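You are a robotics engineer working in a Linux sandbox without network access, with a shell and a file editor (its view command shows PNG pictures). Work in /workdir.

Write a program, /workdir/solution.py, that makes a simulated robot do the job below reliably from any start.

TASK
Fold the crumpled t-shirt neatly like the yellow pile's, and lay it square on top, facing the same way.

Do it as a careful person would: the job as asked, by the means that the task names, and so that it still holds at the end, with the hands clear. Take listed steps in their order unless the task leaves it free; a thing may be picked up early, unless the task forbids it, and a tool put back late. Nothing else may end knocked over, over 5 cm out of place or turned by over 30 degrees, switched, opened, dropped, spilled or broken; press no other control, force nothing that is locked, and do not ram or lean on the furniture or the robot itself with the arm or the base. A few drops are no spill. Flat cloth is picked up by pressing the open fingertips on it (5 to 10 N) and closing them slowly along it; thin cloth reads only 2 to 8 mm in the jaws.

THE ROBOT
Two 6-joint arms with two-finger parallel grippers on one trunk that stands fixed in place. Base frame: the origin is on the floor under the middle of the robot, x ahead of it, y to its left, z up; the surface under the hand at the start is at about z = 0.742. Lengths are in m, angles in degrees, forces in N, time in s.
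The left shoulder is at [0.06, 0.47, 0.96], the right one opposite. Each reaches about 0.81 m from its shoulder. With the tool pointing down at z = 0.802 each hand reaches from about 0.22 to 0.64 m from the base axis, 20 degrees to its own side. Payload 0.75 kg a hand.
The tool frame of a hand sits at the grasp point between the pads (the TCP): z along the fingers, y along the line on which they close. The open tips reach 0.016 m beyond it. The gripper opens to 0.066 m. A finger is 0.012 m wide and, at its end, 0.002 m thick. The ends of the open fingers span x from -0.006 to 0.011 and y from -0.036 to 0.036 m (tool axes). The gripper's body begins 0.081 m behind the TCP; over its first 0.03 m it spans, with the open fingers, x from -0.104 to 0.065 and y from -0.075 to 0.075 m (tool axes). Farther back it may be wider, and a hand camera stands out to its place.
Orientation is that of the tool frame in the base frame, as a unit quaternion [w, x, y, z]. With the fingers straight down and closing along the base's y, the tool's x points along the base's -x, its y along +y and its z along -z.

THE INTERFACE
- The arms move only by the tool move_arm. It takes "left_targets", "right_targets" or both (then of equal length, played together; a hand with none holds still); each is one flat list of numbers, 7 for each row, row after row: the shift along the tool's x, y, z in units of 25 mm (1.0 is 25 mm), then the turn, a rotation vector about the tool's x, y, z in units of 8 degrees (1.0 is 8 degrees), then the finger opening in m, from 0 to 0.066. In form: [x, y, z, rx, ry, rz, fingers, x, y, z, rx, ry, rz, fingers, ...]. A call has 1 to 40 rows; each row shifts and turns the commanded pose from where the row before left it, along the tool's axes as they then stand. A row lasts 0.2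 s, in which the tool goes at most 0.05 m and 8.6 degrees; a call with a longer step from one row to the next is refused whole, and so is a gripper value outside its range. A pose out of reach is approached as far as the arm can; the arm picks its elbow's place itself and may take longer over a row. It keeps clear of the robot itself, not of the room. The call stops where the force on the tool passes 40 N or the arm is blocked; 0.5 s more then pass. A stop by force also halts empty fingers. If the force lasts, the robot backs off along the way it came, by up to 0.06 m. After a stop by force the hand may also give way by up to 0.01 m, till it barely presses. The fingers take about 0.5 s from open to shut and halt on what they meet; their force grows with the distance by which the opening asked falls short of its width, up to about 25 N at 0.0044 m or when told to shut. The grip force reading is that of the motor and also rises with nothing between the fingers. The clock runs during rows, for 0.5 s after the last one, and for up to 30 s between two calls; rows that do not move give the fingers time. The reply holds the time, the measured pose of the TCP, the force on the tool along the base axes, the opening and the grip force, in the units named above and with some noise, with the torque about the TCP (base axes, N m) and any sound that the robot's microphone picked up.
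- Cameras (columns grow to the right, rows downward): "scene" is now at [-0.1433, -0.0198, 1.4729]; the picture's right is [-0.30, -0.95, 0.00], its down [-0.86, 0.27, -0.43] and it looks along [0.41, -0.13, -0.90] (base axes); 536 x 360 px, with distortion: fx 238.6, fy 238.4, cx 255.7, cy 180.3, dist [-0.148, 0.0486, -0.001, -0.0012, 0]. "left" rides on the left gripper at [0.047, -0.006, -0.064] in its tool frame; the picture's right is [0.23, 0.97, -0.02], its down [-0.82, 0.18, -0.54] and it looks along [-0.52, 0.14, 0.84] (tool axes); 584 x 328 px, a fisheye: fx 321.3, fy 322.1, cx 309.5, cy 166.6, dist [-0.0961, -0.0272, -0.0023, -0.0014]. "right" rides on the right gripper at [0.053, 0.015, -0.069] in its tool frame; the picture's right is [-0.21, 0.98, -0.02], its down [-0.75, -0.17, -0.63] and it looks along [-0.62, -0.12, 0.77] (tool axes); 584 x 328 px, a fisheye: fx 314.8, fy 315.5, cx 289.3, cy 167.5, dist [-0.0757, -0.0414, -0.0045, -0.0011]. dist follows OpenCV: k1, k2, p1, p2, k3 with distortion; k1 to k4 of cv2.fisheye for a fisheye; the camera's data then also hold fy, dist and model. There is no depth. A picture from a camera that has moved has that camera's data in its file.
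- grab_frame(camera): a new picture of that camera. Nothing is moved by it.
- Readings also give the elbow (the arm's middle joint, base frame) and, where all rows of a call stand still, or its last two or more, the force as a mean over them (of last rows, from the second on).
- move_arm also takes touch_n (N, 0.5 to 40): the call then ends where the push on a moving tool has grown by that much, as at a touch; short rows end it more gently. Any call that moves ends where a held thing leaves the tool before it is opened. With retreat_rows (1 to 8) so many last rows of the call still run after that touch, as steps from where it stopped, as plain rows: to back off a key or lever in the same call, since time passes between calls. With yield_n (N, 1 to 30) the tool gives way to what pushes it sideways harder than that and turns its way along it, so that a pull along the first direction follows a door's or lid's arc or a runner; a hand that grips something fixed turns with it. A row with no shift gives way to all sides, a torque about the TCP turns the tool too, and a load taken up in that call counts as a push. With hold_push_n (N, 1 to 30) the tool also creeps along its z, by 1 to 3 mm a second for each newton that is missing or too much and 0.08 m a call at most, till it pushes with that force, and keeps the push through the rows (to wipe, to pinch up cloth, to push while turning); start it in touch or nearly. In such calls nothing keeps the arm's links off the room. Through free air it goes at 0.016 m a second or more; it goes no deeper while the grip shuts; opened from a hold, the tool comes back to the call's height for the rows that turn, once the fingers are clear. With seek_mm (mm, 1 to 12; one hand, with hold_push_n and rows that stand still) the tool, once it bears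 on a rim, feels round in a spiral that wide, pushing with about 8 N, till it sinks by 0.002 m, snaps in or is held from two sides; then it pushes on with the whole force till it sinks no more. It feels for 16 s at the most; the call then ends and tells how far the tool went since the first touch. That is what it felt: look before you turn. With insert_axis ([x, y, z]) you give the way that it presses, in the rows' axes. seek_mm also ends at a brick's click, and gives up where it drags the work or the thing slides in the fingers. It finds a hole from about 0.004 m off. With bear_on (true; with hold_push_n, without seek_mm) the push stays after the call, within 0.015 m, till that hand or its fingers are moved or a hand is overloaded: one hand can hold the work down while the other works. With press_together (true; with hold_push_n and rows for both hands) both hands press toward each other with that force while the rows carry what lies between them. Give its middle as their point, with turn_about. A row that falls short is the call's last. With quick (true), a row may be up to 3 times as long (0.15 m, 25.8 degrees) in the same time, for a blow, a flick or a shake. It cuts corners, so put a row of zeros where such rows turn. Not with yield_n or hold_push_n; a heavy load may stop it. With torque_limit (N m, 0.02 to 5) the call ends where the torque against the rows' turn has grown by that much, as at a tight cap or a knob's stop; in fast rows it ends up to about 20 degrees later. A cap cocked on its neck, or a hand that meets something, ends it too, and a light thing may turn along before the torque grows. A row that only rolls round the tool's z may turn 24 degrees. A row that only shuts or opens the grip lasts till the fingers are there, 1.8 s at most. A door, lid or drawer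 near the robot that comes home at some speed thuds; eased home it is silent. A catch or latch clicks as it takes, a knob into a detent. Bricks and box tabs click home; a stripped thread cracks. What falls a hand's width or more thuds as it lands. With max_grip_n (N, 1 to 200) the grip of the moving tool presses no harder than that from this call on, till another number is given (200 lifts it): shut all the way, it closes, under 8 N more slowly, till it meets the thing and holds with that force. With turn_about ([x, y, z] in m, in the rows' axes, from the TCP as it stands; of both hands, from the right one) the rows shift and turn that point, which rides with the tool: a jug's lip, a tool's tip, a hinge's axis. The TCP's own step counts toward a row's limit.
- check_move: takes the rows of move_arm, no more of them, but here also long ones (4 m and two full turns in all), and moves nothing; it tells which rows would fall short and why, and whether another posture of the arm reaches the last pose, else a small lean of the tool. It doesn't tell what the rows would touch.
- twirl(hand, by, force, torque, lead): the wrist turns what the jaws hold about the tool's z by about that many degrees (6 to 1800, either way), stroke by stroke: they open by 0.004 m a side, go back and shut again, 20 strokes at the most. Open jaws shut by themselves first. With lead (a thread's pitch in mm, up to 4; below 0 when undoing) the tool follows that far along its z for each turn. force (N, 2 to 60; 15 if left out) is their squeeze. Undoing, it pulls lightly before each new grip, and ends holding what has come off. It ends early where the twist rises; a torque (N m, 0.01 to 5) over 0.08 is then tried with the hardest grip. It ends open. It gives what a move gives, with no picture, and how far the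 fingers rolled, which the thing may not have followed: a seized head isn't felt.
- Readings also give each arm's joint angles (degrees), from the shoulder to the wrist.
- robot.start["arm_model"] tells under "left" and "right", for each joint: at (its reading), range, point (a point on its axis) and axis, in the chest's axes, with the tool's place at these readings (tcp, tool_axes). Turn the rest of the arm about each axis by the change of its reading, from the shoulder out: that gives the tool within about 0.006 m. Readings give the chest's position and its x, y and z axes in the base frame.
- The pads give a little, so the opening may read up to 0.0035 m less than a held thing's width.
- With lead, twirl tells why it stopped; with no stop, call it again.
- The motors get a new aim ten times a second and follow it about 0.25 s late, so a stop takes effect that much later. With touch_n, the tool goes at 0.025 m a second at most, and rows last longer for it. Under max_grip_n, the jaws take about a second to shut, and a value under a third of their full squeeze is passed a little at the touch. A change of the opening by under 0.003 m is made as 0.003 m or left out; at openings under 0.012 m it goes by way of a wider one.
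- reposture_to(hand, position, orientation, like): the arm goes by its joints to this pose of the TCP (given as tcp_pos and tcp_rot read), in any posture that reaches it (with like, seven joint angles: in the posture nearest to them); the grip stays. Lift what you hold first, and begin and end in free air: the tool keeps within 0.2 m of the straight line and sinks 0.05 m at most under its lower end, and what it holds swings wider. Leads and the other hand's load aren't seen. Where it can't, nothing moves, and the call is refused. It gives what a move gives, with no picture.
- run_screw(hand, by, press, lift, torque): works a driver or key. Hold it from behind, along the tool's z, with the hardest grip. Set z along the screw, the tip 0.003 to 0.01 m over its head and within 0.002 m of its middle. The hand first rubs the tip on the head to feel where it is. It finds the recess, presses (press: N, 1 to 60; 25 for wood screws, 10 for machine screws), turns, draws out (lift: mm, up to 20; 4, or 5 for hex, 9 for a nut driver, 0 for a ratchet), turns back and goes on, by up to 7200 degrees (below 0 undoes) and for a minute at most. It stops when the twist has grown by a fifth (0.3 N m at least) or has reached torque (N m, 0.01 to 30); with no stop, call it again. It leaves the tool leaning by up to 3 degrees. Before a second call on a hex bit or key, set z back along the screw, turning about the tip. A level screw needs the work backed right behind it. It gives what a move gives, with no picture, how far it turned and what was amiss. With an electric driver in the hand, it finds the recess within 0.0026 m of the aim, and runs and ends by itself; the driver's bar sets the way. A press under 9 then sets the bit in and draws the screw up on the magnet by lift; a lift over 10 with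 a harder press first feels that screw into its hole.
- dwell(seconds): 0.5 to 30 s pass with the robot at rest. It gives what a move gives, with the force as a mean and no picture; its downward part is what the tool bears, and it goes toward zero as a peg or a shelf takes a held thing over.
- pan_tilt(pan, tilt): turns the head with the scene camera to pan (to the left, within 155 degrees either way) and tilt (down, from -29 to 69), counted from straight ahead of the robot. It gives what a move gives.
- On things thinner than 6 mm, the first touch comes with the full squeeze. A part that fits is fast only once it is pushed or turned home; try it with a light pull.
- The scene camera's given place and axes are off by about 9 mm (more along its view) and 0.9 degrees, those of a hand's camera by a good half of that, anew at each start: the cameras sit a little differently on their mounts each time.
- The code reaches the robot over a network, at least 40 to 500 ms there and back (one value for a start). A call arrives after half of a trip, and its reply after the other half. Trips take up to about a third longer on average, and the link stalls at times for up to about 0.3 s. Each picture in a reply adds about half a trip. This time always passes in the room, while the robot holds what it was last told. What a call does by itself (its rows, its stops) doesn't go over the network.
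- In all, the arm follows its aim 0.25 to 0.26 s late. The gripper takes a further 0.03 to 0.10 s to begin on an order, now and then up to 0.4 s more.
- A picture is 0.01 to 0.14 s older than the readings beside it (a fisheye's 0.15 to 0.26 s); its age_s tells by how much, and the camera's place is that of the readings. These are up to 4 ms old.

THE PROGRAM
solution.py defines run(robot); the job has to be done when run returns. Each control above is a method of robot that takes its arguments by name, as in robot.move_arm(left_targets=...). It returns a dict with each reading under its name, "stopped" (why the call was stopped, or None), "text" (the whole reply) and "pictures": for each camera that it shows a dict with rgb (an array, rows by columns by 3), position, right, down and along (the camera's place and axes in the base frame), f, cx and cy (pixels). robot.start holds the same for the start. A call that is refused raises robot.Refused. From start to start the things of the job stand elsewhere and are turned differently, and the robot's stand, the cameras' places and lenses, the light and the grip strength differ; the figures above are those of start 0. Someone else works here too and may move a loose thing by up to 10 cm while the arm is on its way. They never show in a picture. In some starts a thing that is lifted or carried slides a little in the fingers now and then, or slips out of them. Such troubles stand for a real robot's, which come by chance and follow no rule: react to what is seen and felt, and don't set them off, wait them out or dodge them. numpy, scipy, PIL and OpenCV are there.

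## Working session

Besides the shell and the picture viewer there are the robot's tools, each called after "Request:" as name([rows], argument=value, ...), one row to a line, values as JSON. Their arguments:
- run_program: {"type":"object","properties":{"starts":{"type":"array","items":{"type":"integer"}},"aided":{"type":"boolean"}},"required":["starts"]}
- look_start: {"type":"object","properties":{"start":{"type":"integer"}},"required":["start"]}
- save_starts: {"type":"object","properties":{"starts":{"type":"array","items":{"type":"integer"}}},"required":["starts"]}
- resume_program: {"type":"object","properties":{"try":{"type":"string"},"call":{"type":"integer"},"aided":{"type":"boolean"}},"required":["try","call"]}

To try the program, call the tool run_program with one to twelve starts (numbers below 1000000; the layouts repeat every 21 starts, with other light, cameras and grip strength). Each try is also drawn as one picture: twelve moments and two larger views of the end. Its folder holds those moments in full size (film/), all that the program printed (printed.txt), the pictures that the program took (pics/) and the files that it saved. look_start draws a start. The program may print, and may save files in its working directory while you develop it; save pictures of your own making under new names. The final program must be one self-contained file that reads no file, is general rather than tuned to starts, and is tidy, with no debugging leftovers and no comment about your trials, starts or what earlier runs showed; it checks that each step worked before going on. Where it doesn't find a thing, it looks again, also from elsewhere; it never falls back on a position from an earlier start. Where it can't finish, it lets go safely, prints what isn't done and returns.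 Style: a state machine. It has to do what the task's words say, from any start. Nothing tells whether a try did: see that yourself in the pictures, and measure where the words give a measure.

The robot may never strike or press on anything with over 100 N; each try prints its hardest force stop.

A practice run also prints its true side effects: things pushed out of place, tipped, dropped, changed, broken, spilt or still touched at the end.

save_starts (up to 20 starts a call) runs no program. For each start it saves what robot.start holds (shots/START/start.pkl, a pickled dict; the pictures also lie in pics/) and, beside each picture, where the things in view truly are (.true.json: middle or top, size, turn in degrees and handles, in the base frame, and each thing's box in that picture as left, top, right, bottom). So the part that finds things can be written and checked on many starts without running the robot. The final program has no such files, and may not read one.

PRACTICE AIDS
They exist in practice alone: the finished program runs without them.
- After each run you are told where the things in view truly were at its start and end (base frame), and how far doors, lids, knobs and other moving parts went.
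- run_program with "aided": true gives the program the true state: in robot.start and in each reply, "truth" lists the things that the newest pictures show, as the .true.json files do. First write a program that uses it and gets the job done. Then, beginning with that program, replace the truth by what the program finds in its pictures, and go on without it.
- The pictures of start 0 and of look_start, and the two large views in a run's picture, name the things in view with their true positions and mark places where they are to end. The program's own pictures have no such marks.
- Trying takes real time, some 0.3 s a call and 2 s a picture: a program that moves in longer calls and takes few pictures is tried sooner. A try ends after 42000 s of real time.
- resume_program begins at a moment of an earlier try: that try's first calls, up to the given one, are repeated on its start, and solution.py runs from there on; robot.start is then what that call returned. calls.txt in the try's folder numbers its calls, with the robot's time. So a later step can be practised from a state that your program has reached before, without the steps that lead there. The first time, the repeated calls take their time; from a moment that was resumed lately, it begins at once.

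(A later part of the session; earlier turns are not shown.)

```bash
cd /workdir && cat src/30_cloth.py src/40_bench.py
```

```text
# ---------------------------------------------------------------- the table from above

CELL = 0.0025
GRID = np.stack(np.meshgrid(np.arange(0.12, 1.0, CELL), np.arange(-0.82, 0.72, CELL), indexing="ij"), -1)


def cells_to_xy(cells):
    """Base-frame places of OpenCV (column, row) points of a top view."""
    return GRID[0, 0] + np.reshape(cells, (-1, 2))[:, ::-1] * CELL


def filled(polygon):
    cells = np.round((np.asarray(polygon) - GRID[0, 0])[:, ::-1] / CELL).astype(np.int32)
    return cv2.fillPoly(np.zeros(GRID.shape[:2], np.uint8), [cells], 1) > 0


def grown(mask, cells):
    change = cv2.dilate if cells > 0 else cv2.erode
    return change(mask.astype(np.uint8), disc(abs(cells))) > 0


def blobs(mask, least_area):
    """Connected parts, the largest first."""
    labels, count = ndimage.label(mask)
    sizes = np.bincount(labels.ravel(), minlength=count + 1)[1:] * CELL ** 2
    return [labels == i + 1 for i in np.argsort(-sizes) if sizes[i] >= least_area]


def outline_of(mask):
    contours, _ = cv2.findContours(mask.astype(np.uint8), cv2.RETR_EXTERNAL, cv2.CHAIN_APPROX_NONE)
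    return cells_to_xy(max(contours, key=len))


def hull_of(points):
    return cv2.convexHull(np.asarray(points, np.float32))[:, 0].astype(float)


def area_of(mask):
    return mask.sum() * CELL ** 2


class TopView:
    """A scene picture redrawn on a level plane, sorted by colour."""

    def __init__(self, cam, z):
        self.cam, self.z = cam, z
        uv = project(cam, np.dstack([GRID, np.full(GRID.shape[:2], z)])).astype(np.float32)
        self.rgb = cv2.GaussianBlur(cv2.remap(cam["rgb"].astype(np.float32), uv[..., 0], uv[..., 1], cv2.INTER_LINEAR), (0, 0), 0.7)
        r, g, b = np.moveaxis(self.rgb / (self.rgb.sum(2, keepdims=True) + 15), 2, 0)
        mats = blobs(grown(grown((b - r > 0.06) & (self.rgb[..., 2] > 0.7 * np.percentile(self.rgb[..., 2], 60)), -2), 2), 0.03)
        if not mats:
            raise Setback("the table is not in view")
        mat = np.any(mats, axis=0)
        self.table = filled(hull_of(GRID[mat]))
        warm = (r - b > 0.09) & (g - b > 0.055) & grown(self.table, 4)
        if not warm.any():
            raise Setback("no shirt is in view")
        self.red = (r > 1.35 * np.median(r[warm] / g[warm]) * g) & (r - b > 0.09)
        self.yellow = warm & ~self.red
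        dim = self.rgb[..., 0] < 0.72 * np.median(self.rgb[warm][:, 0])
        self.dark = dim & ~warm & ~self.red & (b - g < np.median((b - g)[mat]) - 0.035)

    def cloth(self, leave_out=None):
        """Pieces of yellow cloth with their prints, the largest first."""
        yellow = self.yellow if leave_out is None else self.yellow & ~leave_out
        pieces = []
        for blob in blobs(grown(grown(yellow, -2), 2), 0.006):
            inside = filled(hull_of(outline_of(blob)))
            printed = grown(grown((self.red | self.dark) & inside, -2), 3) & inside
            piece = ndimage.binary_fill_holes(blob | printed | (yellow & grown(blob, 2)))
            pieces.append(blobs(piece, 0)[0])
        return pieces

    def suns(self, within):
        return [GRID[blob].mean(0) for blob in blobs(self.red & within, 0.0003)]

    def seen_at(self, points, z):
        """Where points of height z appear in this view."""
        eye = self.cam["position"]
        return eye[:2] + (np.asarray(points) - eye[:2]) * (eye[2] - self.z) / (eye[2] - z)


# ---------------------------------------------------------------- the pile

# A folded shirt's top in its own frame (toward the collar, to its left), up to scale.
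FOLDED_SIZE = np.array([0.220, 0.182])
FOLDED_HALF = [(0.092, 0.0), (0.106, 0.052), (0.096, 0.064), (0.088, 0.089), (-0.10, 0.089), (-0.11, 0.075)]
FOLDED_OUTLINE = np.array(FOLDED_HALF + [(u, -v) for u, v in FOLDED_HALF[:0:-1]])
PRINT_SUN = np.array([-0.004, 0.0])
PRINT_HILLS = np.array([(-0.069, 0.056), (-0.024, 0.028), (-0.024, 0.014), (-0.043, -0.003), (-0.022, -0.02), (-0.069, -0.059)])


def resampled(polygon, spacing):
    closed = np.vstack([polygon, polygon[:1]])
    return np.vstack([np.linspace(a, b, int(np.linalg.norm(b - a) / spacing) + 1, endpoint=False)
                      for a, b in zip(closed, closed[1:])])


def depth_map(mask):
    """A function that tells how far inside the mask points lie (negative: outside)."""
    inner, outer = (cv2.distanceTransform(m.astype(np.uint8), cv2.DIST_L2, 5) for m in (mask, ~mask))
    depth = np.where(mask, inner - 0.5, 0.5 - outer).astype(float) * CELL
    return lambda points: ndimage.map_coordinates(depth, ((np.atleast_2d(points) - GRID[0, 0]) / CELL).T, order=1, mode="nearest")


class Pile:
    def __init__(self, centre, facing, scale, top):
        self.centre, self.facing, self.scale, self.top = np.asarray(centre), facing, scale, top

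    def place(self, points):
        return self.centre + self.scale * np.asarray(points) @ turn2(self.facing).T

    def cover(self, view, table_z):
        """The part of a view that the pile takes up."""
        rim = self.place(FOLDED_OUTLINE)
        return grown(filled(hull_of(np.vstack([view.seen_at(rim, self.top), view.seen_at(rim, table_z)]))), 5)


def find_pile(view):
    """The folded shirt whose print and outline show in a view of its top's plane, or None."""
    pieces = view.cloth()
    if not pieces:
        return None
    cloth = np.any(pieces, axis=0)
    in_cloth = depth_map(cloth)
    rim, ridge = resampled(FOLDED_OUTLINE, 0.01), resampled(PRINT_HILLS, 0.008)
    outward = np.array([unit(v) for v in np.roll(rim, -1, 0) - np.roll(rim, 1, 0)]) @ turn2(-90).T
    found = []
    for sun in view.suns(cloth):
        hills = blobs(view.dark & grown(cloth, -3) & (np.linalg.norm(GRID - sun, axis=2) < 0.1), 0.0015)
        if not hills:
            continue
        facing = heading(sun - GRID[hills[0]].mean(0))
        in_hills = depth_map(hills[0])
        skyline = outward @ turn2(facing).T @ unit(sun - view.cam["position"][:2]) > 0.15

        def misses(x):
            pile = Pile(x[:2], np.degrees(x[2]), x[3], view.z)
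            depth = in_cloth(pile.place(rim))
            return np.r_[np.where(skyline, depth, np.minimum(depth, 0)), in_hills(pile.place(ridge)),
                         4 * (pile.place(PRINT_SUN) - sun)]

        fit = least_squares(misses, [*sun, np.radians(facing), 1.0], loss="cauchy", f_scale=0.003, x_scale=[1, 1, 10, 10])
        misfit = np.minimum(np.abs(fit.fun), 0.01).mean()
        if misfit < 0.003 and 0.85 < fit.x[3] < 1.15:
            found.append((misfit, Pile(fit.x[:2], float(np.degrees(fit.x[2])), fit.x[3], view.z)))
    return min(found, key=lambda f: f[0])[1] if found else None


# ---------------------------------------------------------------- the loose shirt

# A flat t-shirt in its own frame (from the hem to the collar, to its side), up to scale and shear.
SHIRT_LENGTH = 0.41
HEM, ARMPIT, CUFF, SHOULDER_SEAM = (0.0, 0.145), (0.215, 0.145), (0.255, 0.225), (0.365, 0.135)
SHIRT_HALF = [HEM, ARMPIT, (0.205, 0.18), CUFF, (0.32, 0.18), SHOULDER_SEAM, (0.395, 0.065), (SHIRT_LENGTH, 0.052)]
SHIRT_OUTLINE = resampled(np.array(SHIRT_HALF + [(0.398, 0.0)] + [(u, -v) for u, v in SHIRT_HALF[::-1]]), 0.025)
SHIRT_MIDDLE, SHIRT_SUN, SHIRT_AREA = np.array([0.205, 0.0]), np.array([0.299, 0.0]), 0.128
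RAYS = np.array([direction(a) for a in np.arange(0, 360, 4)])


def radii(starts, ends):
    """How far each ray from the origin goes until it has crossed the last of these segments."""
    edge = ends - starts
    cross = np.outer(RAYS[:, 0], edge[:, 1]) - np.outer(RAYS[:, 1], edge[:, 0]) + 1e-12
    reach = (starts[:, 0] * edge[:, 1] - starts[:, 1] * edge[:, 0]) / cross
    share = (np.outer(RAYS[:, 1], starts[:, 0]) - np.outer(RAYS[:, 0], starts[:, 1])) / cross
    return np.where((share >= -1e-6) & (share <= 1 + 1e-6), reach, 0).max(1)


def past_crease(points, crease):
    return (np.asarray(points) - SHIRT_MIDDLE) @ direction(np.degrees(crease[0])) - crease[1]


def creased(points, crease):
    """Shirt points about its middle, with all that lies past a crease (angle, distance) turned over."""
    over = np.maximum(past_crease(points, crease), 0)
    return np.asarray(points) - SHIRT_MIDDLE - 2 * np.multiply.outer(over, direction(np.degrees(crease[0])))


def creased_edges(crease):
    """The segments that bound a shirt with one crease."""
    past = past_crease(SHIRT_OUTLINE, crease)
    cuts = np.flatnonzero(past * np.roll(past, -1) < 0)
    share = (past[cuts] / (past[cuts] - np.roll(past, -1)[cuts]))[:, None]
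    on_crease = SHIRT_OUTLINE[cuts] * (1 - share) + np.roll(SHIRT_OUTLINE, -1, 0)[cuts] * share
    loop, chord = creased(np.insert(SHIRT_OUTLINE, cuts + 1, on_crease, axis=0), crease), on_crease - SHIRT_MIDDLE
    return np.vstack([loop, chord]), np.vstack([np.roll(loop, -1, 0), np.roll(chord, -1, 0)])


def profile_centre(starts, ends):
    centre = starts.mean(0)
    for _ in range(3):
        r = radii(starts - centre, ends - centre)
        centre = centre + 2 / 3 * (r ** 3) @ RAYS / (r ** 2).sum()
    return centre


def crease_library():
    creases = [(0.0, 1.0)] + [(a, d) for a in np.radians(np.arange(0, 360, 10)) for d in np.arange(0.008, 0.21, 0.016)]
    library = []
    for crease in creases:
        starts, ends = creased_edges(crease)
        centre = profile_centre(starts, ends)
        library.append((crease, centre, radii(starts - centre, ends - centre)))
    return library


class Lie:
    """One reading of how the shirt lies: its place, turn, stretch and shear, and one crease."""

    def __init__(self, x):
        self.x, self.crease, self.cost = x, x[6:8], 0.0
        self.axes = turn2(np.degrees(x[2])) @ np.array([[1 + x[3], x[5]], [x[5], 1 + x[4]]])

    def place(self, points):
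        return self.x[:2] + creased(points, self.crease) @ self.axes.T

    def clearance(self, point):
        """How far a point of the shirt lies from the layer across the crease (negative: overlapped)."""
        twin = np.asarray(point) - 2 * past_crease(point, self.crease) * direction(np.degrees(self.crease[0]))
        return -cv2.pointPolygonTest(SHIRT_OUTLINE.astype(np.float32), tuple(float(v) for v in twin), True)


def read_lies(outline, sun, library):
    """Readings of the shirt's outline (and of its print's sun, if seen), the best first."""
    rim = outline[::3]
    centre = profile_centre(rim, np.roll(rim, -1, 0))
    seen = radii(rim - centre, np.roll(rim, -1, 0) - centre)
    profiles = np.array([profile for _, _, profile in library])
    suns = np.array([creased(SHIRT_SUN, crease) - middle for crease, middle, _ in library])
    shrink = np.clip(seen.mean() / profiles.mean(1), 0.92, 1.02)[:, None]
    step = 360 / len(RAYS)
    rough = np.array([np.abs(np.roll(seen, -k) - shrink * profiles).mean(1) for k in range(len(RAYS))])
    if sun is not None:
        rough += 0.08 * np.array([np.linalg.norm(centre + suns @ turn2(k * step).T - sun, axis=1) for k in range(len(RAYS))])

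    def misses(x):
        lie = Lie(x)
        starts, ends = (x[:2] - centre + p @ lie.axes.T for p in creased_edges(lie.crease))
        print_miss = np.zeros(2) if sun is None else (lie.place(SHIRT_SUN) - sun) / 0.008
        return np.r_[(radii(starts, ends) - seen) / 0.006, np.tile(print_miss, 3), np.tile((x[3:6] + [0.01, 0.02, 0]) / 0.045, 4)]

    def guess(turn, entry):
        crease, middle, _ = library[entry]
        return Lie(np.array([*(centre - turn2(turn * step) @ middle), np.radians(turn * step), -0.02, -0.02, 0, *crease]))

    marks = np.array([HEM, CUFF, np.multiply(HEM, [1, -1]), np.multiply(CUFF, [1, -1])])
    guesses = [guess(int(rough[:, 0].argmin()), 0)]
    for index in np.argsort(rough, axis=None)[:600]:
        new = guess(*np.unravel_index(index, rough.shape))
        if len(guesses) < 14 and all(np.abs(new.place(marks) - old.place(marks)).max() > 0.07 for old in guesses):
            guesses.append(new)
    lies = []
    for first in guesses:
        fit = least_squares(misses, first.x, loss="soft_l1", x_scale=[1, 1, 5, 5, 5, 5, 8, 1], max_nfev=20, ftol=1e-3)
        lies.append(Lie(fit.x))
        lies[-1].cost = fit.cost
    return sorted(lies, key=lambda lie: lie.cost)


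# ---------------------------------------------------------------- looking, touching, pinching

ROUGH_TABLE_Z = 0.742
PARKED = {LEFT: waypoint((0.27, 0.52), 1.04, 0, 0, WIDE), RIGHT: waypoint((0.27, -0.60), 1.06, 0, 0, WIDE)}
SIGHTING_PLACES = [{LEFT: (0.30, 0.38), RIGHT: (0.32, -0.48)}, {LEFT: (0.55, 0.33), RIGHT: (0.30, -0.22)},
                   {LEFT: (0.42, 0.30), RIGHT: (0.35, -0.03)}, {LEFT: (0.45, 0.10), RIGHT: (0.52, -0.25)},
                   {LEFT: (0.29, 0.10), RIGHT: (0.58, -0.48)}]


class Bench:
    """The robot at the table: what it has measured there and its basic handling of cloth."""

    def __init__(self, robot):
        self.robot, self.arms = robot, Arms(robot)
        self.cam = self.pile = self.view = None
        self.table_z, self.pile_height = ROUGH_TABLE_Z, 0.04

    def picture(self):
        picture = self.robot.grab_frame(camera="scene")["pictures"]["scene"]
        return {**(self.cam or picture), "rgb": picture["rgb"]}

    def over(self, xy, height, yaw, pitch=0.0, opening=SHUT):
        return waypoint(xy, self.table_z + height, yaw, pitch, opening)

    def go(self, paths, **options):
        if not self.arms.move(paths, **options):
            raise Setback(f"a move fell short ({self.arms.reading['stopped'] or 'out of reach'})")

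    def park(self):
        goal = self.arms.goal
        away = [hand for hand in HANDS if np.linalg.norm(goal[hand][:3] - PARKED[hand][:3]) > 0.01]
        if away:
            self.go({hand: [changed(goal[hand], z=max(goal[hand][2], self.table_z + 0.12)),
                            changed(PARKED[hand], opening=goal[hand][5])] for hand in away}, speed=0.4, quick=True)

    def look(self):
        """Looks at the table with the hands out of the way. Returns the loose shirt's mask."""
        self.park()
        cam = self.picture()
        self.view = TopView(cam, self.table_z + 0.005)
        self.pile = find_pile(TopView(cam, self.table_z + self.pile_height)) or self.pile
        if self.pile is None:
            raise Setback("the pile is not in view")
        pieces = self.view.cloth(self.pile.cover(self.view, self.table_z))
        if not pieces:
            raise Setback("the loose shirt is not in view")
        return pieces[0]

    def calibrate(self):
        """Shows the fingertips to the scene camera at several places to find its true pose."""
        self.cam = None
        self.arms.offset = {hand: np.zeros(2) for hand in HANDS}
        self.park()
        empty, sightings = self.picture(), []
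        for places in SIGHTING_PLACES:
            self.go({hand: [self.over(xy, 0.115, 0, 0, WIDE)] for hand, xy in places.items()})
            cam = self.picture()
            for hand in HANDS:
                pos, rot = self.arms.read_pose(hand)
                shift = find_fingers(cam, empty["rgb"], pos, rot, self.arms.width(hand))
                if shift is not None:
                    sightings.append((hand, self.arms.tip(hand), project(cam, self.arms.tip(hand)) + shift))
        if min(sum(s[0] == hand for s in sightings) for hand in HANDS) < 3:
            raise Setback("the fingertips were not seen")
        cam, offset, misfit = fit_camera(empty, sightings)
        if misfit > 2:
            raise Setback("the fingertips' sightings don't agree")
        self.cam, self.arms.offset = cam, offset

    def touch(self, hand, xy, highest, lowest):
        """The height of what lies at a place, by two touches that agree."""
        pose = stance(hand, at(xy, self.table_z + lowest))
        if pose is None:
            raise Setback("a place to touch is out of reach")
        self.go({hand: [self.over(xy, highest + 0.06, *pose, 0.03), self.over(xy, highest, *pose, 0.03)]})
        heights = [np.inf]
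        for _ in range(8):
            if self.arms.move({hand: [self.over(xy, lowest, *pose, 0.03)]}, touch_n=4):
                break
            heights.append(self.arms.tip(hand)[2])
            if abs(heights[-1] - heights[-2]) < 0.0015:
                return heights[-1]
        raise Setback("nothing was felt where a surface should be")

    def pinch(self, grips, opening=0.035, height=0.0):
        """Pinches cloth; grips gives (place, yaw, pitch) by hand. With no height, the tips press on the table."""
        arms = self.arms

        def above(hand, lift, correction=(0, 0)):
            xy, yaw, pitch = grips[hand]
            return self.over(xy + correction, height + lift, yaw, pitch, opening)

        self.go({hand: [above(hand, 0.10)] for hand in grips}, speed=0.4, quick=True)
        self.go({hand: [above(hand, 0.025)] for hand in grips})
        lag = {hand: above(hand, 0.025)[:3] - arms.tip(hand) for hand in grips}
        skid = {hand: 0.003 * direction(bearing(hand, grips[hand][0])) for hand in grips}
        self.go({hand: [above(hand, 0.003 + lag[hand][2], lag[hand][:2] - skid[hand])] for hand in grips}, speed=0.08)
        still = {hand: arms.goal[hand] for hand in grips}
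        shut = {hand: changed(still[hand], opening=SHUT) for hand in grips}
        if height:
            arms.play([shut])
        else:
            arms.play([still, still, still, shut, shut, shut], hold_push_n=6)
        arms.resume_from_readings(list(grips))
        if not all(arms.holds(hand) for hand in grips):
            raise Setback("a pinch came up empty")

    def let_go(self, opening=0.04):
        """Opens the shut hands and draws them back along their fingers."""
        goal = self.arms.goal
        hands = [hand for hand in HANDS if goal[hand][5] == SHUT]
        if hands:
            clear = {hand: goal[hand][:3] - 0.06 * tool_pose(hand, goal[hand])[1][:, 2] for hand in hands}
            self.go({hand: [changed(goal[hand], opening=opening),
                            changed(goal[hand], xy=clear[hand], z=clear[hand][2], opening=opening)] for hand in hands})
```

```bash
cd /workdir && cat dev/ex.py dev/e5.py dev/e6.py dev/wrap.py dev/build.sh dev/mkstate.py dev/var.py
```

```text
def setup(robot):
    global b, arms
    b = Bench(robot); arms = b.arms; restore(b)
def grip(h, xy, yaw=None, pitch=0, z=0):
    xy = np.array(xy); return (xy, *stance(h, at(xy, b.table_z + z), yaw, pitch))
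def arc(h, g, e, rise, h1=0.015):
    out = []
    for a in np.radians(np.arange(20, 181, 20)):
        k = (1 - np.cos(a)) / 2; t = a / np.pi
        out.append(b.over(g[0] + k * (e[0] - g[0]), rise * np.sin(a) + h1 * t, g[1] + t * (e[1] - g[1]), g[2] + t * (e[2] - g[2])))
    return out
def swing(h, end, rise):
    g = arms.goal[h]; out = []
    for t in np.arange(1, 10) / 9:
        w = g + t * (end - g); k = (1 - np.cos(np.pi * t)) / 2
        out.append(changed(w, xy=g[:2] + k * (end[:2] - g[:2]), z=w[2] + rise * np.sin(np.pi * t)))
    return out
def clamp(h, edge, inward, depth=0.03, roll=50):
    d = direction(inward); z = 0.033 * np.sin(np.radians(roll))
    def w(along, up, o=WIDE): return changed(b.over(np.array(edge) + along * d, z + up, inward - 90, 0, o), roll=roll)
    b.go({h: [w(-0.01, 0.1)]}, speed=0.4, quick=True)
    b.go({h: [w(-0.005, 0.02)]})
    lag = w(-0.005, 0.02)[:3] - arms.tip(h); print('LAG', lag)
    b.go({h: [w(-0.005, lag[2] + 0.001), w(depth, lag[2] + 0.001)]}, speed=0.06)
    b.picture()
    b.go({h: [w(depth, lag[2] + 0.001, SHUT)]})
def tow(h, pts, speed=0.12):
    b.go({h: [changed(b.over((x, y), z, f - 90), roll=r) for x, y, z, f, r in pts]}, smooth=True, speed=speed); b.picture()
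def half(h):
    mask = b.look()
    pts = GRID[mask]; ym = (pts[:, 1].min() + pts[:, 1].max()) / 2 - 0.005
    xs = pts[np.abs(pts[:, 1] - ym) < 0.01][:, 0]; x0, x1 = xs.min() + 0.013, xs.max() - 0.019
    print('STRIP', ym, x0, x1)
    g = {LEFT: grip(LEFT, (x1, ym), -90, 25), RIGHT: grip(RIGHT, (x0, ym), 90, 30)}
    b.pinch(g)
    def both(*pts): return {LEFT: [b.over((x1 + 0.008, ym - d), z, -90, 25 + 19 * k) for d, z, k in pts], RIGHT: [b.over((x0 - 0.008, ym - d), z, g[RIGHT][1] + k * (90 - g[RIGHT][1]), g[RIGHT][2] + k * (25 - g[RIGHT][2])) for d, z, k in pts]}
    b.go(both((0, 0.03, 0), (0, h + 0.012, 0)), smooth=True, speed=0.15); b.picture()
    b.go(both((0.15, h + 0.012, 0.5)), smooth=True, speed=0.15); b.picture()
    b.go(both((0.22, h - 0.04, 0.8), (0.29, 0.035, 1)), smooth=True, speed=0.15)
    b.let_go(0.03)
    b.look()
def iron(h, pts, yaw):
    for xy in pts:
        g = grip(h, xy, yaw)
        b.go({h: [b.over(g[0], 0.06, g[1], g[2], 0.035)]}, speed=0.4, quick=True)
        b.go({h: [b.over(g[0], 0.006, g[1], g[2], 0.035)]}, speed=0.12)
        b.go({h: [b.over(g[0], 0.06, g[1], g[2], 0.035)]})
def feasible(points):
    rows = {}
    for h, w in points.items():
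        pos, rot = tool_pose(h, w); p0, r0 = arms.sent[h]
        rows[h + '_targets'] = [*(r0.T @ (pos - at(arms.offset[h], 0) - p0) / 0.025), *(Rotation.from_matrix(r0.T @ rot).as_rotvec(degrees=True) / 8), w[5]]
    r = b.robot.check_move(**{k: [float(x) for x in v] for k, v in rows.items()})
    return r['text']
def axes_of(mask):
    (cx, cy), (w, h), ang = cv2.minAreaRect(GRID[mask].astype(np.float32))
    ang = ang if w > h else ang + 90
    c = np.array([cx, cy]); su = b.view.suns(mask)
    if su and (su[0] - c) @ direction(ang) < 0: ang += 180
    return c, wrap(ang), max(w, h), min(w, h)
def pair(c, h, f, w, pl, pr, roll=0):
    return {k: changed(b.over(np.array(c) + s * w * direction(f - 90), h, f - 90, p), roll=roll) for k, s, p in ((LEFT, 1, pl), (RIGHT, -1, pr))}
def seq(*ps): return {k: [pair(*p)[k] for p in ps] for k in HANDS}
def round_pile(g, f, uline, R, h, ell=0.14, pitch=22):
    F = b.pile.facing; P = lambda u, v=0: b.pile.centre + turn2(F) @ [u, v]
    def w(xy, h, f, roll=15, pitch=pitch): return changed(b.over(xy, h, f - 90, pitch), roll=roll)
    def on(a, h): return w(P(uline - R + R * np.sin(np.radians(a)), R - R * np.cos(np.radians(a))) - ell * direction(F + a), h, F + a)
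    a0 = max(np.arange(60, 180, 5), key=lambda a: -abs(heading(g - on(a, 0)[:2]) - F - a)); print('A0', a0)
    def go(*ws): b.go({RIGHT: list(ws)}, smooth=True, speed=0.12); b.picture()
    go(w(g - 0.02 * direction(f), 0.04, f), *[on(a, 0.04) for a in np.linspace(a0, 90, 5)])
    go(on(75, 0.07), on(60, h), on(45, h))
    go(on(30, h), on(15, h), on(0, h))
    go(w(P(-0.06), 0.14, F))
    go(w(P(-0.085), 0.09, F), w(P(-0.095), 0.062, F))
def slide(h, pts, push=3):
    def w(xy, yaw, z):
        ps = np.arange(-44, 45.0); ok = ps[spare_reach(h, at(xy, b.table_z + 0.005), tool_axes(yaw, ps)) >= 0.0]
        return b.over(xy, z, yaw, ok[np.abs(ok).argmin()] if len(ok) else 0, WIDE)
    b.go({h: [w(*pts[0], 0.1)]}, speed=0.4, quick=True)
    b.go({h: [w(*pts[0], 0.012)]}, speed=0.12)
    steps = [{h: arms.goal[h]}] * 2 + arms.sampled({h: np.array([w(*p, 0.012) for p in pts])}, 0.02, 7.5)
    arms.play(steps, hold_push_n=push); arms.resume_from_readings([h]); b.picture()
    b.go({h: [changed(arms.goal[h], z=b.table_z + 0.1)]})
def climb(h=0.13, pitch=0, yaw=90):
    F = b.pile.facing; P = lambda u, v=0: b.pile.centre + turn2(F) @ [u, v]
    def w(xy, h, roll): return changed(b.over(xy, h, F + yaw, pitch), roll=-roll * np.sign(yaw))
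    def go(*ws): b.go({RIGHT: list(ws)}, smooth=True, speed=0.12); b.picture()
    g = arms.goal[RIGHT][:2]
    go(w(g, 0.04, 10), w(g + 0.01 * direction(F), h, 30), w(P(0.08), h + 0.01, 30))
    go(w(P(-0.05), h + 0.01, 20))
    go(w(P(-0.08), 0.10, 15), w(P(-0.095), 0.065, 15))
def mirrored(point, side): return np.multiply(point, [1, side])

def tip_grip(mask, toward, inset=0.018):
    pts = GRID[mask]; end = pts[(pts @ toward).argmax()]
    near = pts[np.linalg.norm(pts - end, axis=1) < 0.05]
    return end + inset * unit(near.mean(0) - end)

def corner_grip(mask, lie, point, outward, side, inset=0.02):
    p = lie.place(mirrored(point, side)); d = unit(p - lie.place(mirrored(np.array(point) - 0.005 * unit(outward), side)))
    return tip_grip(mask & (np.linalg.norm(GRID - p, axis=2) < 0.07), d, inset)

def edge_grip(mask, p, inset=0.015):
    rim = outline_of(grown(mask, -int(inset / CELL)))
    return rim[np.linalg.norm(rim - p, axis=1).argmin()]

def run(robot):
    b = Bench(robot); arms = b.arms; lib = crease_library()
    var = VARIANTS[int(round(robot.start['pictures']['scene']['f'] * 10))]
    print('VARIANT', var)
    robot.pan_tilt(pan=-5, tilt=50)
    b.calibrate(); mask = b.look()
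    b.table_z = b.touch(LEFT, np.array([0.4, 0.36]), 0.025, -0.025)
    b.pile_height = b.touch(RIGHT, b.pile.place([0.02, 0]), 0.075, 0.005) - b.table_z
    print('TABLE', b.table_z, b.pile_height)
    def grip(h, xy, z=0):
        s = stance(h, at(xy, b.table_z + z)); return s and (xy, *s)
    def trail(h, xy, height=0):
        b.pinch({h: grip(h, xy, height)}, 0.05 if height else 0.035, height)
        g = arms.goal[h]
        a, e = ((0.36, -0.13, 0.52), (0.38, 0.40)) if h == LEFT else ((0.3, 0.18, 0.42), (0.48, -0.06))
        b.go({h: [changed(g, z=g[2] + 0.1), b.over(a[:2], a[2], bearing(h, a)), b.over(e, 0.03, bearing(h, a))]})
        b.let_go()
    def spread(grips, length, rise, hang, fling):
        b.pinch(grips)
        y0 = np.clip(b.pile.place(FOLDED_OUTLINE)[:, 1].max() + 0.075, -0.17, -0.02)
        def both(*pts): return {LEFT: [b.over((x - rise * k, y0 + length), h + rise * (1 - k), -40) for x, h, k in pts], RIGHT: [b.over((x, y0), h, 45) for x, h, k in pts]}
        up = both((0.38 if fling else 0.6, hang + 0.04, 0))
        b.go({h: [changed(arms.goal[h], z=b.table_z + 0.12), up[h][0]] for h in HANDS})
        b.picture()
        if fling:
            P = both((0.44, hang + 0.04, 0), (0.58, hang + 0.04, 0), (0.70, hang + 0.02, 0), (0.70, hang - 0.10, 0.2), (0.64, hang - 0.21, 0.5), (0.57, 0.11, 0.7), (0.51, 0.09, 0.8), (0.46, 0.07, 0.9), (0.41, 0.055, 1), (0.37, 0.04, 1), (0.34, 0.025, 1), (0.32, 0.012, 1))
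            arms.play([{h: P[h][i] for h in HANDS} for i in range(len(P[LEFT]))], quick=True)
        else:
            b.go(both((0.71, hang + 0.02, 0)))
            b.go(both((0.69, hang - 0.02, 0), (0.56, hang * 0.62, 0), (0.42, 0.09, 0.3), (0.32, 0.012, 1)), smooth=True)
        b.let_go()
    trails = sides = 0
    for it in range(8):
      try:
        mask = b.look(); su = b.view.suns(mask); area = area_of(mask)
        if sides == 3 or it == 7: break
        lie = read_lies(outline_of(mask), su[0] if su else None, lib)[0] if area > 0.062 else None
        print('LOOK', it, round(area, 3), lie and round(lie.cost))
        opts = []; tops = []
        if lie and lie.cost < 140:
            for side in (1, -1):
                for name in (var[0], 'shoulder', 'cuff'):
                    pt = CUFF if name == 'cuff' else SHOULDER_SEAM
                    if lie.clearance(mirrored(pt, side)) < (0.02 if area < 0.11 else -0.03) or abs(depth_map(mask)(lie.place(mirrored(pt, side)))[0]) > 0.025: continue
                    L = grip(LEFT, corner_grip(mask, lie, CUFF, (-0.3, 1), side) if name == 'cuff' else edge_grip(mask, lie.place(mirrored(pt, side))))
                    if not L: continue
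                    tops.append(L)
                    if lie.clearance(mirrored(HEM, side)) < -0.035 or abs(depth_map(mask)(lie.place(mirrored(HEM, side)))[0]) > 0.035: continue
                    R = grip(RIGHT, corner_grip(mask, lie, HEM, (-1, 1), side))
                    if R and L[0][1] - R[0][1] > 0.1: opts.append((0.3 * (name != var[0]) + (L[0][0] + R[0][0]) * (-1 if su else 1), name, {LEFT: L, RIGHT: R}))
        if opts:
            _, name, grips = min(opts, key=lambda o: o[0]); print('ACTION side', name)
            spread(grips, *((0.28, 0.07) if name == 'cuff' else (0.335, 0.0)), 0.36, var[1]); sides += 1; trails = 0
        elif trails >= 2:
            print('ACTION diag')
            g = {LEFT: grip(LEFT, tip_grip(mask, [0, 1])), RIGHT: grip(RIGHT, tip_grip(mask, [0, -1]))}
            spread(g, np.linalg.norm(g[LEFT][0] - g[RIGHT][0]), 0, 0.28, False); trails = 0
        elif tops:
            print('ACTION trail top'); trail(LEFT, tops[0][0]); trails = 2
        elif trails == 1:
            print('ACTION trail tip'); pts = GRID[mask]; far = pts[np.linalg.norm(pts - last, axis=1).argmax()]
            trail(LEFT, tip_grip(mask, unit(far - last))); trails = 2
        else:
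            print('ACTION trail heap'); eye = b.cam['position']; c = GRID[mask].mean(0); c = c + (eye[:2] - c) * 0.03 / 0.75
            h = LEFT if grip(LEFT, c, 0.03) else RIGHT
            trail(h, c, 0.032 if area < 0.05 else 0); trails = 1; last = np.array((0.38, 0.40) if h == LEFT else (0.48, -0.06))
      except Setback as e:
        print('SETBACK', e); b.let_go()
def run(robot):
    setup(robot)
    slide(RIGHT, [((0.42, 0.075), 57), ((0.45, 0.0), 45), ((0.455, -0.08), 20), ((0.455, -0.08), -55)])
    mask = b.look(); c = GRID[mask].mean(0) - (0.008, 0); su = b.view.suns(mask)[0]
    f = heading(su - GRID[blobs(b.view.dark & grown(mask, -3), 0.001)[0]].mean(0)); print('PACKET', c, f)
    F = b.pile.facing; P = lambda u, v=0: b.pile.centre + turn2(F) @ [u, v]
    slide(RIGHT, [(c, f - F), ((0.56, -0.12), 40), ((0.64, -0.22), 20), ((0.65, -0.33), 5), (P(0.27, 0.05), 0), (P(0.26), 0)])
    b.park(); b.picture()
    b.pinch({RIGHT: grip(RIGHT, P(0.16), F + 90, 0)}, 0.066)
    climb()
    b.let_go(0.035)
    b.look()


# ======== practice logging ========
import pickle as _pickle, time as _time, builtins as _bi
np.set_printoptions(precision=3, suppress=True, linewidth=200)
_EV = []
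def print(*a, **k):
    with open('log.txt', 'a') as f: _bi.print(*a, file=f)
def note(kind, **k):
    _EV.append(dict(kind=kind, **k)); _pickle.dump(_EV, open('ev.pkl', 'wb'))
class _Proxy:
    def __init__(s, r): s._r = r; s.n = 0; s.truth = None; s.t = r.start.get('t', 0); s.w0 = _time.time()
    def __getattr__(s, name):
        f = getattr(s._r, name)
        if name in ('start', 'Refused'): return f
        def g(**k):
            r = f(**k); s.n += 1; s.t = r.get('t', s.t)
            if name == 'grab_frame':
                s.truth = r.get('truth')
            if name == 'move_arm':
                hs = [h for h in HANDS if h + '_targets' in k]
                odd = [l for l in r['text'].split('\n') if not l.startswith(('left_', 'right_', 'chest', 'head', 't:', 'left joints', 'right joints', 'stops so far'))]
                print(f"  #{s.n} t={s.t} w={_time.time()-s.w0:.0f} rows={len(k[hs[0]+'_targets'])//7}", {a: b for a, b in k.items() if 'targets' not in a} or '', odd or '')
                for h in hs:
                    A = _ARMS[0]
                    print('      ', h[0], 'goal', A.goal[h][:5], 'err', np.round((np.array(r[h+'_tcp_pos']) - A.sent[h][0]) * 1e3), 'F', r[h+'_ft_force'], 'w', r[h+'_gripper_width'], r[h+'_grasp_force'], 'J', [round(j) for j in r.get(h+'_joint angles', [])])
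            return {a: b for a, b in r.items() if a != 'truth'}
        return g
_ARMS = []
_ai = Arms.__init__
def _ai2(s, r): _ai(s, r); _ARMS[:] = [s]
Arms.__init__ = _ai2
_bp = Bench.picture
def _bp2(s):
    c = _bp(s)
    if s.cam is not None:
        import sys
        who = '/'.join(sys._getframe(i).f_code.co_name for i in (2, 1))
        print(f'  picture {len(_EV)} call #{s.robot.n} {who}')
        note('pic', who=who, cam=c, zt=s.table_z, ph=s.pile_height, off=s.arms.offset, truth=s.robot.truth, n=s.robot.n, t=s.robot.t, goal=dict(s.arms.goal), sent=dict(s.arms.sent),
             pile=None if s.pile is None else (s.pile.centre, s.pile.facing, s.pile.scale, s.pile.top))
    return c
Bench.picture = _bp2
_pi = Bench.pinch
def _pi2(s, grips, *a, **k):
    print('  pinch', grips, a, k); note('pinch', grips=grips); return _pi(s, grips, *a, **k)
Bench.pinch = _pi2
_run = run
def run(robot):
    try: _run(_Proxy(robot))
    except Exception:
        import traceback; print(traceback.format_exc()); _bi.print('CRASH')
#!/bin/bash
# build.sh [experiment.py ...] : src + experiment + logging wrapper
cd /workdir; cat src/*.py "$@" dev/wrap.py > solution.py; python3 -m py_compile solution.py
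# mkstate.py RUNDIR EVINDEX : writes dev/state.py with the bench state at that picture, prints the call number
import sys,pickle,base64
ev=pickle.load(open(f'/workdir/runs/{sys.argv[1]}/ev.pkl','rb'))
i=int(sys.argv[2]); e=ev[i] if i>=0 else [x for x in ev if x['kind']=='pic'][i]
d={k:e[k] for k in ('zt','ph','off','goal','sent','pile','n')}; d['cam']={k:v for k,v in e['cam'].items() if k!='rgb'}; d['memo']=e.get('memo')
open('/workdir/dev/state.py','w').write(f'''
import pickle as _p, base64 as _b
_ST = _p.loads(_b.b64decode({base64.b64encode(pickle.dumps(d))!r}))
def restore(b):
    s = _ST; b.cam, b.table_z, b.pile_height = s['cam'], s['zt'], s['ph']
    b.arms.offset, b.arms.goal, b.arms.sent = s['off'], {{h: np.r_[g, 0, 0][:8] for h, g in s['goal'].items()}}, dict(s['sent'])
    b.pile = Pile(*s['pile']); b.robot.n = s['n']
''')
print('call',e['n'],'pile',e['pile'])
VARIANTS = {2386: ('cuff', 0), 2381: ('cuff', 1), 2841: ('shoulder', 0), 2405: ('shoulder', 1), 2930: ('cuff', 0), 2500: ('cuff', 1), 2910: ('shoulder', 0), 2333: ('shoulder', 1), 3333: ('cuff', 0), 2319: ('cuff', 1), 2758: ('shoulder', 0), 2766: ('shoulder', 1)}
```

```bash
cd /workdir && cat dev/all.py dev/show.py dev/seq.py dev/end.py dev/env.py dev/piles.json; ls runs
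```

```text
# all.py RUNDIR... : every picture of runs; looks as top views, others as raw crops
import sys; sys.path.insert(0,'/workdir/dev')
from env import *
ims=[]
res=float(os.environ.get('RES',0.00125)); X=eval(os.environ.get('X','(0.2,0.65)')); Y=eval(os.environ.get('Y','(-0.2,0.4)'))
C=eval(os.environ.get('C','(110,30,430,270)'))
for a in sys.argv[1:]:
    a,*first=a.split(':')
    ev=pickle.load(open(f'runs/{a}/ev.pkl','rb')); cv=None
    for i,e in enumerate(ev):
        if first and i<int(first[0])%len(ev): continue
        if e['kind']=='pinch' and cv is not None:
            for h,g in e['grips'].items(): cv.dot(g[0],(0,0,255) if h=='left' else (0,0,0),3)
        if e['kind']!='pic': continue
        if 'look' in e['who']:
            cv=Canvas(e['cam'],e['zt']+float(os.environ.get('DZ',0.008)),x=X,y=Y,res=res)
            cv.im=np.clip(cv.im*(230/np.percentile(cv.im,99)),0,255).astype(np.uint8); im=cv.im
            for t in (e['truth'] or []):
                if 'own_corners' in t and t.get('lies_open') is not None: cv.truth(t); print(a,i,{k:t[k] for k in ('own_corners','neck','top_z')})
        else:
            im=e['cam']['rgb'][C[1]:C[3],C[0]:C[2],::-1]; k=(X[1]-X[0])/res/im.shape[0]; im=cv2.resize(im,None,fx=k,fy=k,interpolation=cv2.INTER_CUBIC)
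            im=np.clip(im*(230/np.percentile(im,99)),0,255).astype(np.uint8)
        ims.append(lab(im,f'{a}:{i}#{e["n"]}'))
sheet(ims,min(len(ims),int(os.environ.get('COLS',3))),'m1.png')
# show.py RUN s:i s:i ... : large top views (RAW=1: raw pictures)
import sys; sys.path.insert(0,'/workdir/dev')
from env import *
run=sys.argv[1]; ims=[]
res=float(os.environ.get('RES',0.0015)); X=eval(os.environ.get('X','(0.17,0.77)')); Y=eval(os.environ.get('Y','(-0.25,0.45)'))
for a in sys.argv[2:]:
    s,i=a.split(':'); ev=pickle.load(open(f'runs/{run}_start{s}/ev.pkl','rb')); i=int(i); e=ev[i]
    if os.environ.get('RAW'):
        ims.append(lab(cv2.resize(e['cam']['rgb'][:,:,::-1],None,fx=1.6,fy=1.6,interpolation=cv2.INTER_CUBIC),a)); continue
    cv=Canvas(e['cam'],e['zt']+float(os.environ.get('DZ',0.005)),x=X,y=Y,res=res)
    g=np.percentile(cv.im,99); cv.im=np.clip(cv.im*(230/g),0,255).astype(np.uint8)
    lab(cv.im,f'{a}#{e["n"]}'); ims.append(cv.im)
    for t in (e['truth'] or []):
        if 'own_corners' in t and t.get('lies_open') is not None and os.environ.get('T'): cv.truth(t); print(a,{k:t[k] for k in ('own_corners','neck','lies_open','top_z')})
    for e2 in ev[i%len(ev)+1:]:
        if e2['kind']=='pic': break
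        if e2['kind']=='pinch':
            for h,g in e2['grips'].items():
                if g: cv.dot(g[0],(0,0,255) if h=='left' else (0,0,0),3)
sheet(ims,int(os.environ.get('COLS',3)),'m1.png')
# seq.py RUN starts... : top views of every look
import sys; sys.path.insert(0,'/workdir/dev')
from env import *
run=sys.argv[1]; rows=[]
res=float(os.environ.get('RES',0.004))
for s in sys.argv[2:]:
    ev=pickle.load(open(f'runs/{run}_start{s}/ev.pkl','rb')); ims=[]; cv=None
    for i,e in enumerate(ev):
        if e['kind']=='pic' and 'look' in e['who']:
            cv=Canvas(e['cam'],e['zt']+0.005,x=(0.17,0.80),y=(float(os.environ.get('Y0',-0.3)),0.5),res=res); lab(cv.im,f'{s}:{i}#{e["n"]}'); ims.append(cv.im)
            for t in (e['truth'] or []):
                if 'own_corners' in t and t.get('lies_open') is not None and os.environ.get('T'): cv.truth(t)
        if e['kind']=='pinch' and cv is not None:
            for h,g in e['grips'].items():
                if g: cv.dot(g[0],(0,0,255) if h=='left' else (0,0,0),2)
    rows.append(ims)
n=max(len(r) for r in rows)
cols=int(os.environ.get('COLS',n))
n=-(-n//cols)*cols
sheet([im for r in rows for im in r+[r[0]*0]*(n-len(r))],cols,'m1.png')
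import sys; sys.path.insert(0,'/workdir/dev')
from viz import *
ims=[]
for r in sys.argv[1:]:
    a=cv2.imread(sorted(glob.glob(f'runs/{r}/film/*.png'))[-1]); f=cv2.imread(f'runs/{r}/film.png')
    ims+=[cv2.resize(a[110:290,130:490],(800,400),interpolation=cv2.INTER_CUBIC),f[600:,640:]]
sheet(ims,2,'m1.png')
import sys,pickle,time; sys.path.insert(0,'/workdir/dev')
from viz import *
for _f in sorted(glob.glob('/workdir/src/*.py')): exec(compile(open(_f).read(),_f,'exec'))
np.set_printoptions(precision=3,suppress=True,linewidth=200)
class Canvas:
    def __init__(s,cam,z,x=(0.17,0.77),y=(-0.3,0.45),res=0.0025): s.x,s.y,s.res=x,y,res; s.im=top(cam,z,x,y,res)
    def px(s,p): p=np.atleast_2d(p); return np.round(np.stack([(s.y[1]-p[:,1])/s.res,(s.x[1]-p[:,0])/s.res],1)).astype(np.int32)
    def line(s,p,c,closed=True): cv2.polylines(s.im,[s.px(p)],closed,c,1,cv2.LINE_AA)
    def dot(s,p,c,r=3):
        for q in s.px(p): cv2.circle(s.im,tuple(int(v) for v in q),r,c,-1)
    def truth(s,t):
        s.dot(np.array(t['own_corners'][:2]),(255,0,0)); s.dot(np.array(t['own_corners'][2:]),(0,255,0)); s.dot(np.array(t['neck']),(255,0,255))
{"0": [[0.323, -0.268], 7.0], "1": [[0.505, -0.301], -5.0], "2": [[0.445, -0.505], 2.0], "4": [[0.351, -0.306], -28.0], "5": [[0.386, -0.427], -3.0], "6": [[0.321, -0.427], -19.0], "8": [[0.424, -0.266], 34.0], "9": [[0.392, -0.302], 10.0], "10": [[0.323, -0.483], -24.0], "11": [[0.47, -0.344], -5.0], "12": [[0.4, -0.508], -2.0], "13": [[0.463, -0.258], -10.0], "14": [[0.465, -0.431], -15.0], "15": [[0.329, -0.289], 19.0], "16": [[0.339, -0.306], 4.0], "17": [[0.463, -0.401], -7.0], "18": [[0.403, -0.37], -6.0], "19": [[0.304, -0.479], -13.0]}002_start12
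003_start0
004_start14
004_start2
004_start6
005_start0
005_start1
005_start10
005_start12
005_start14
005_start2
005_start3
005_start4
005_start5
005_start6
005_start8
005_start9
006_start14
006_start15
006_start19
006_start6
006_start7
006_start9
007_start0
007_start1
007_start11
007_start12
007_start13
007_start19
007_start2
007_start3
007_start4
007_start5
007_start7
007_start8
008_start4
009_start4
010_start4
011_start4
012_start4
013_start4
014_start4
015_start4
016_start4
017_start4
018_start4
019_start4
020_start4
021_start4
022_start4
023_start4
024_start4
025_start4
026_start4
027_start4
028_start4
```

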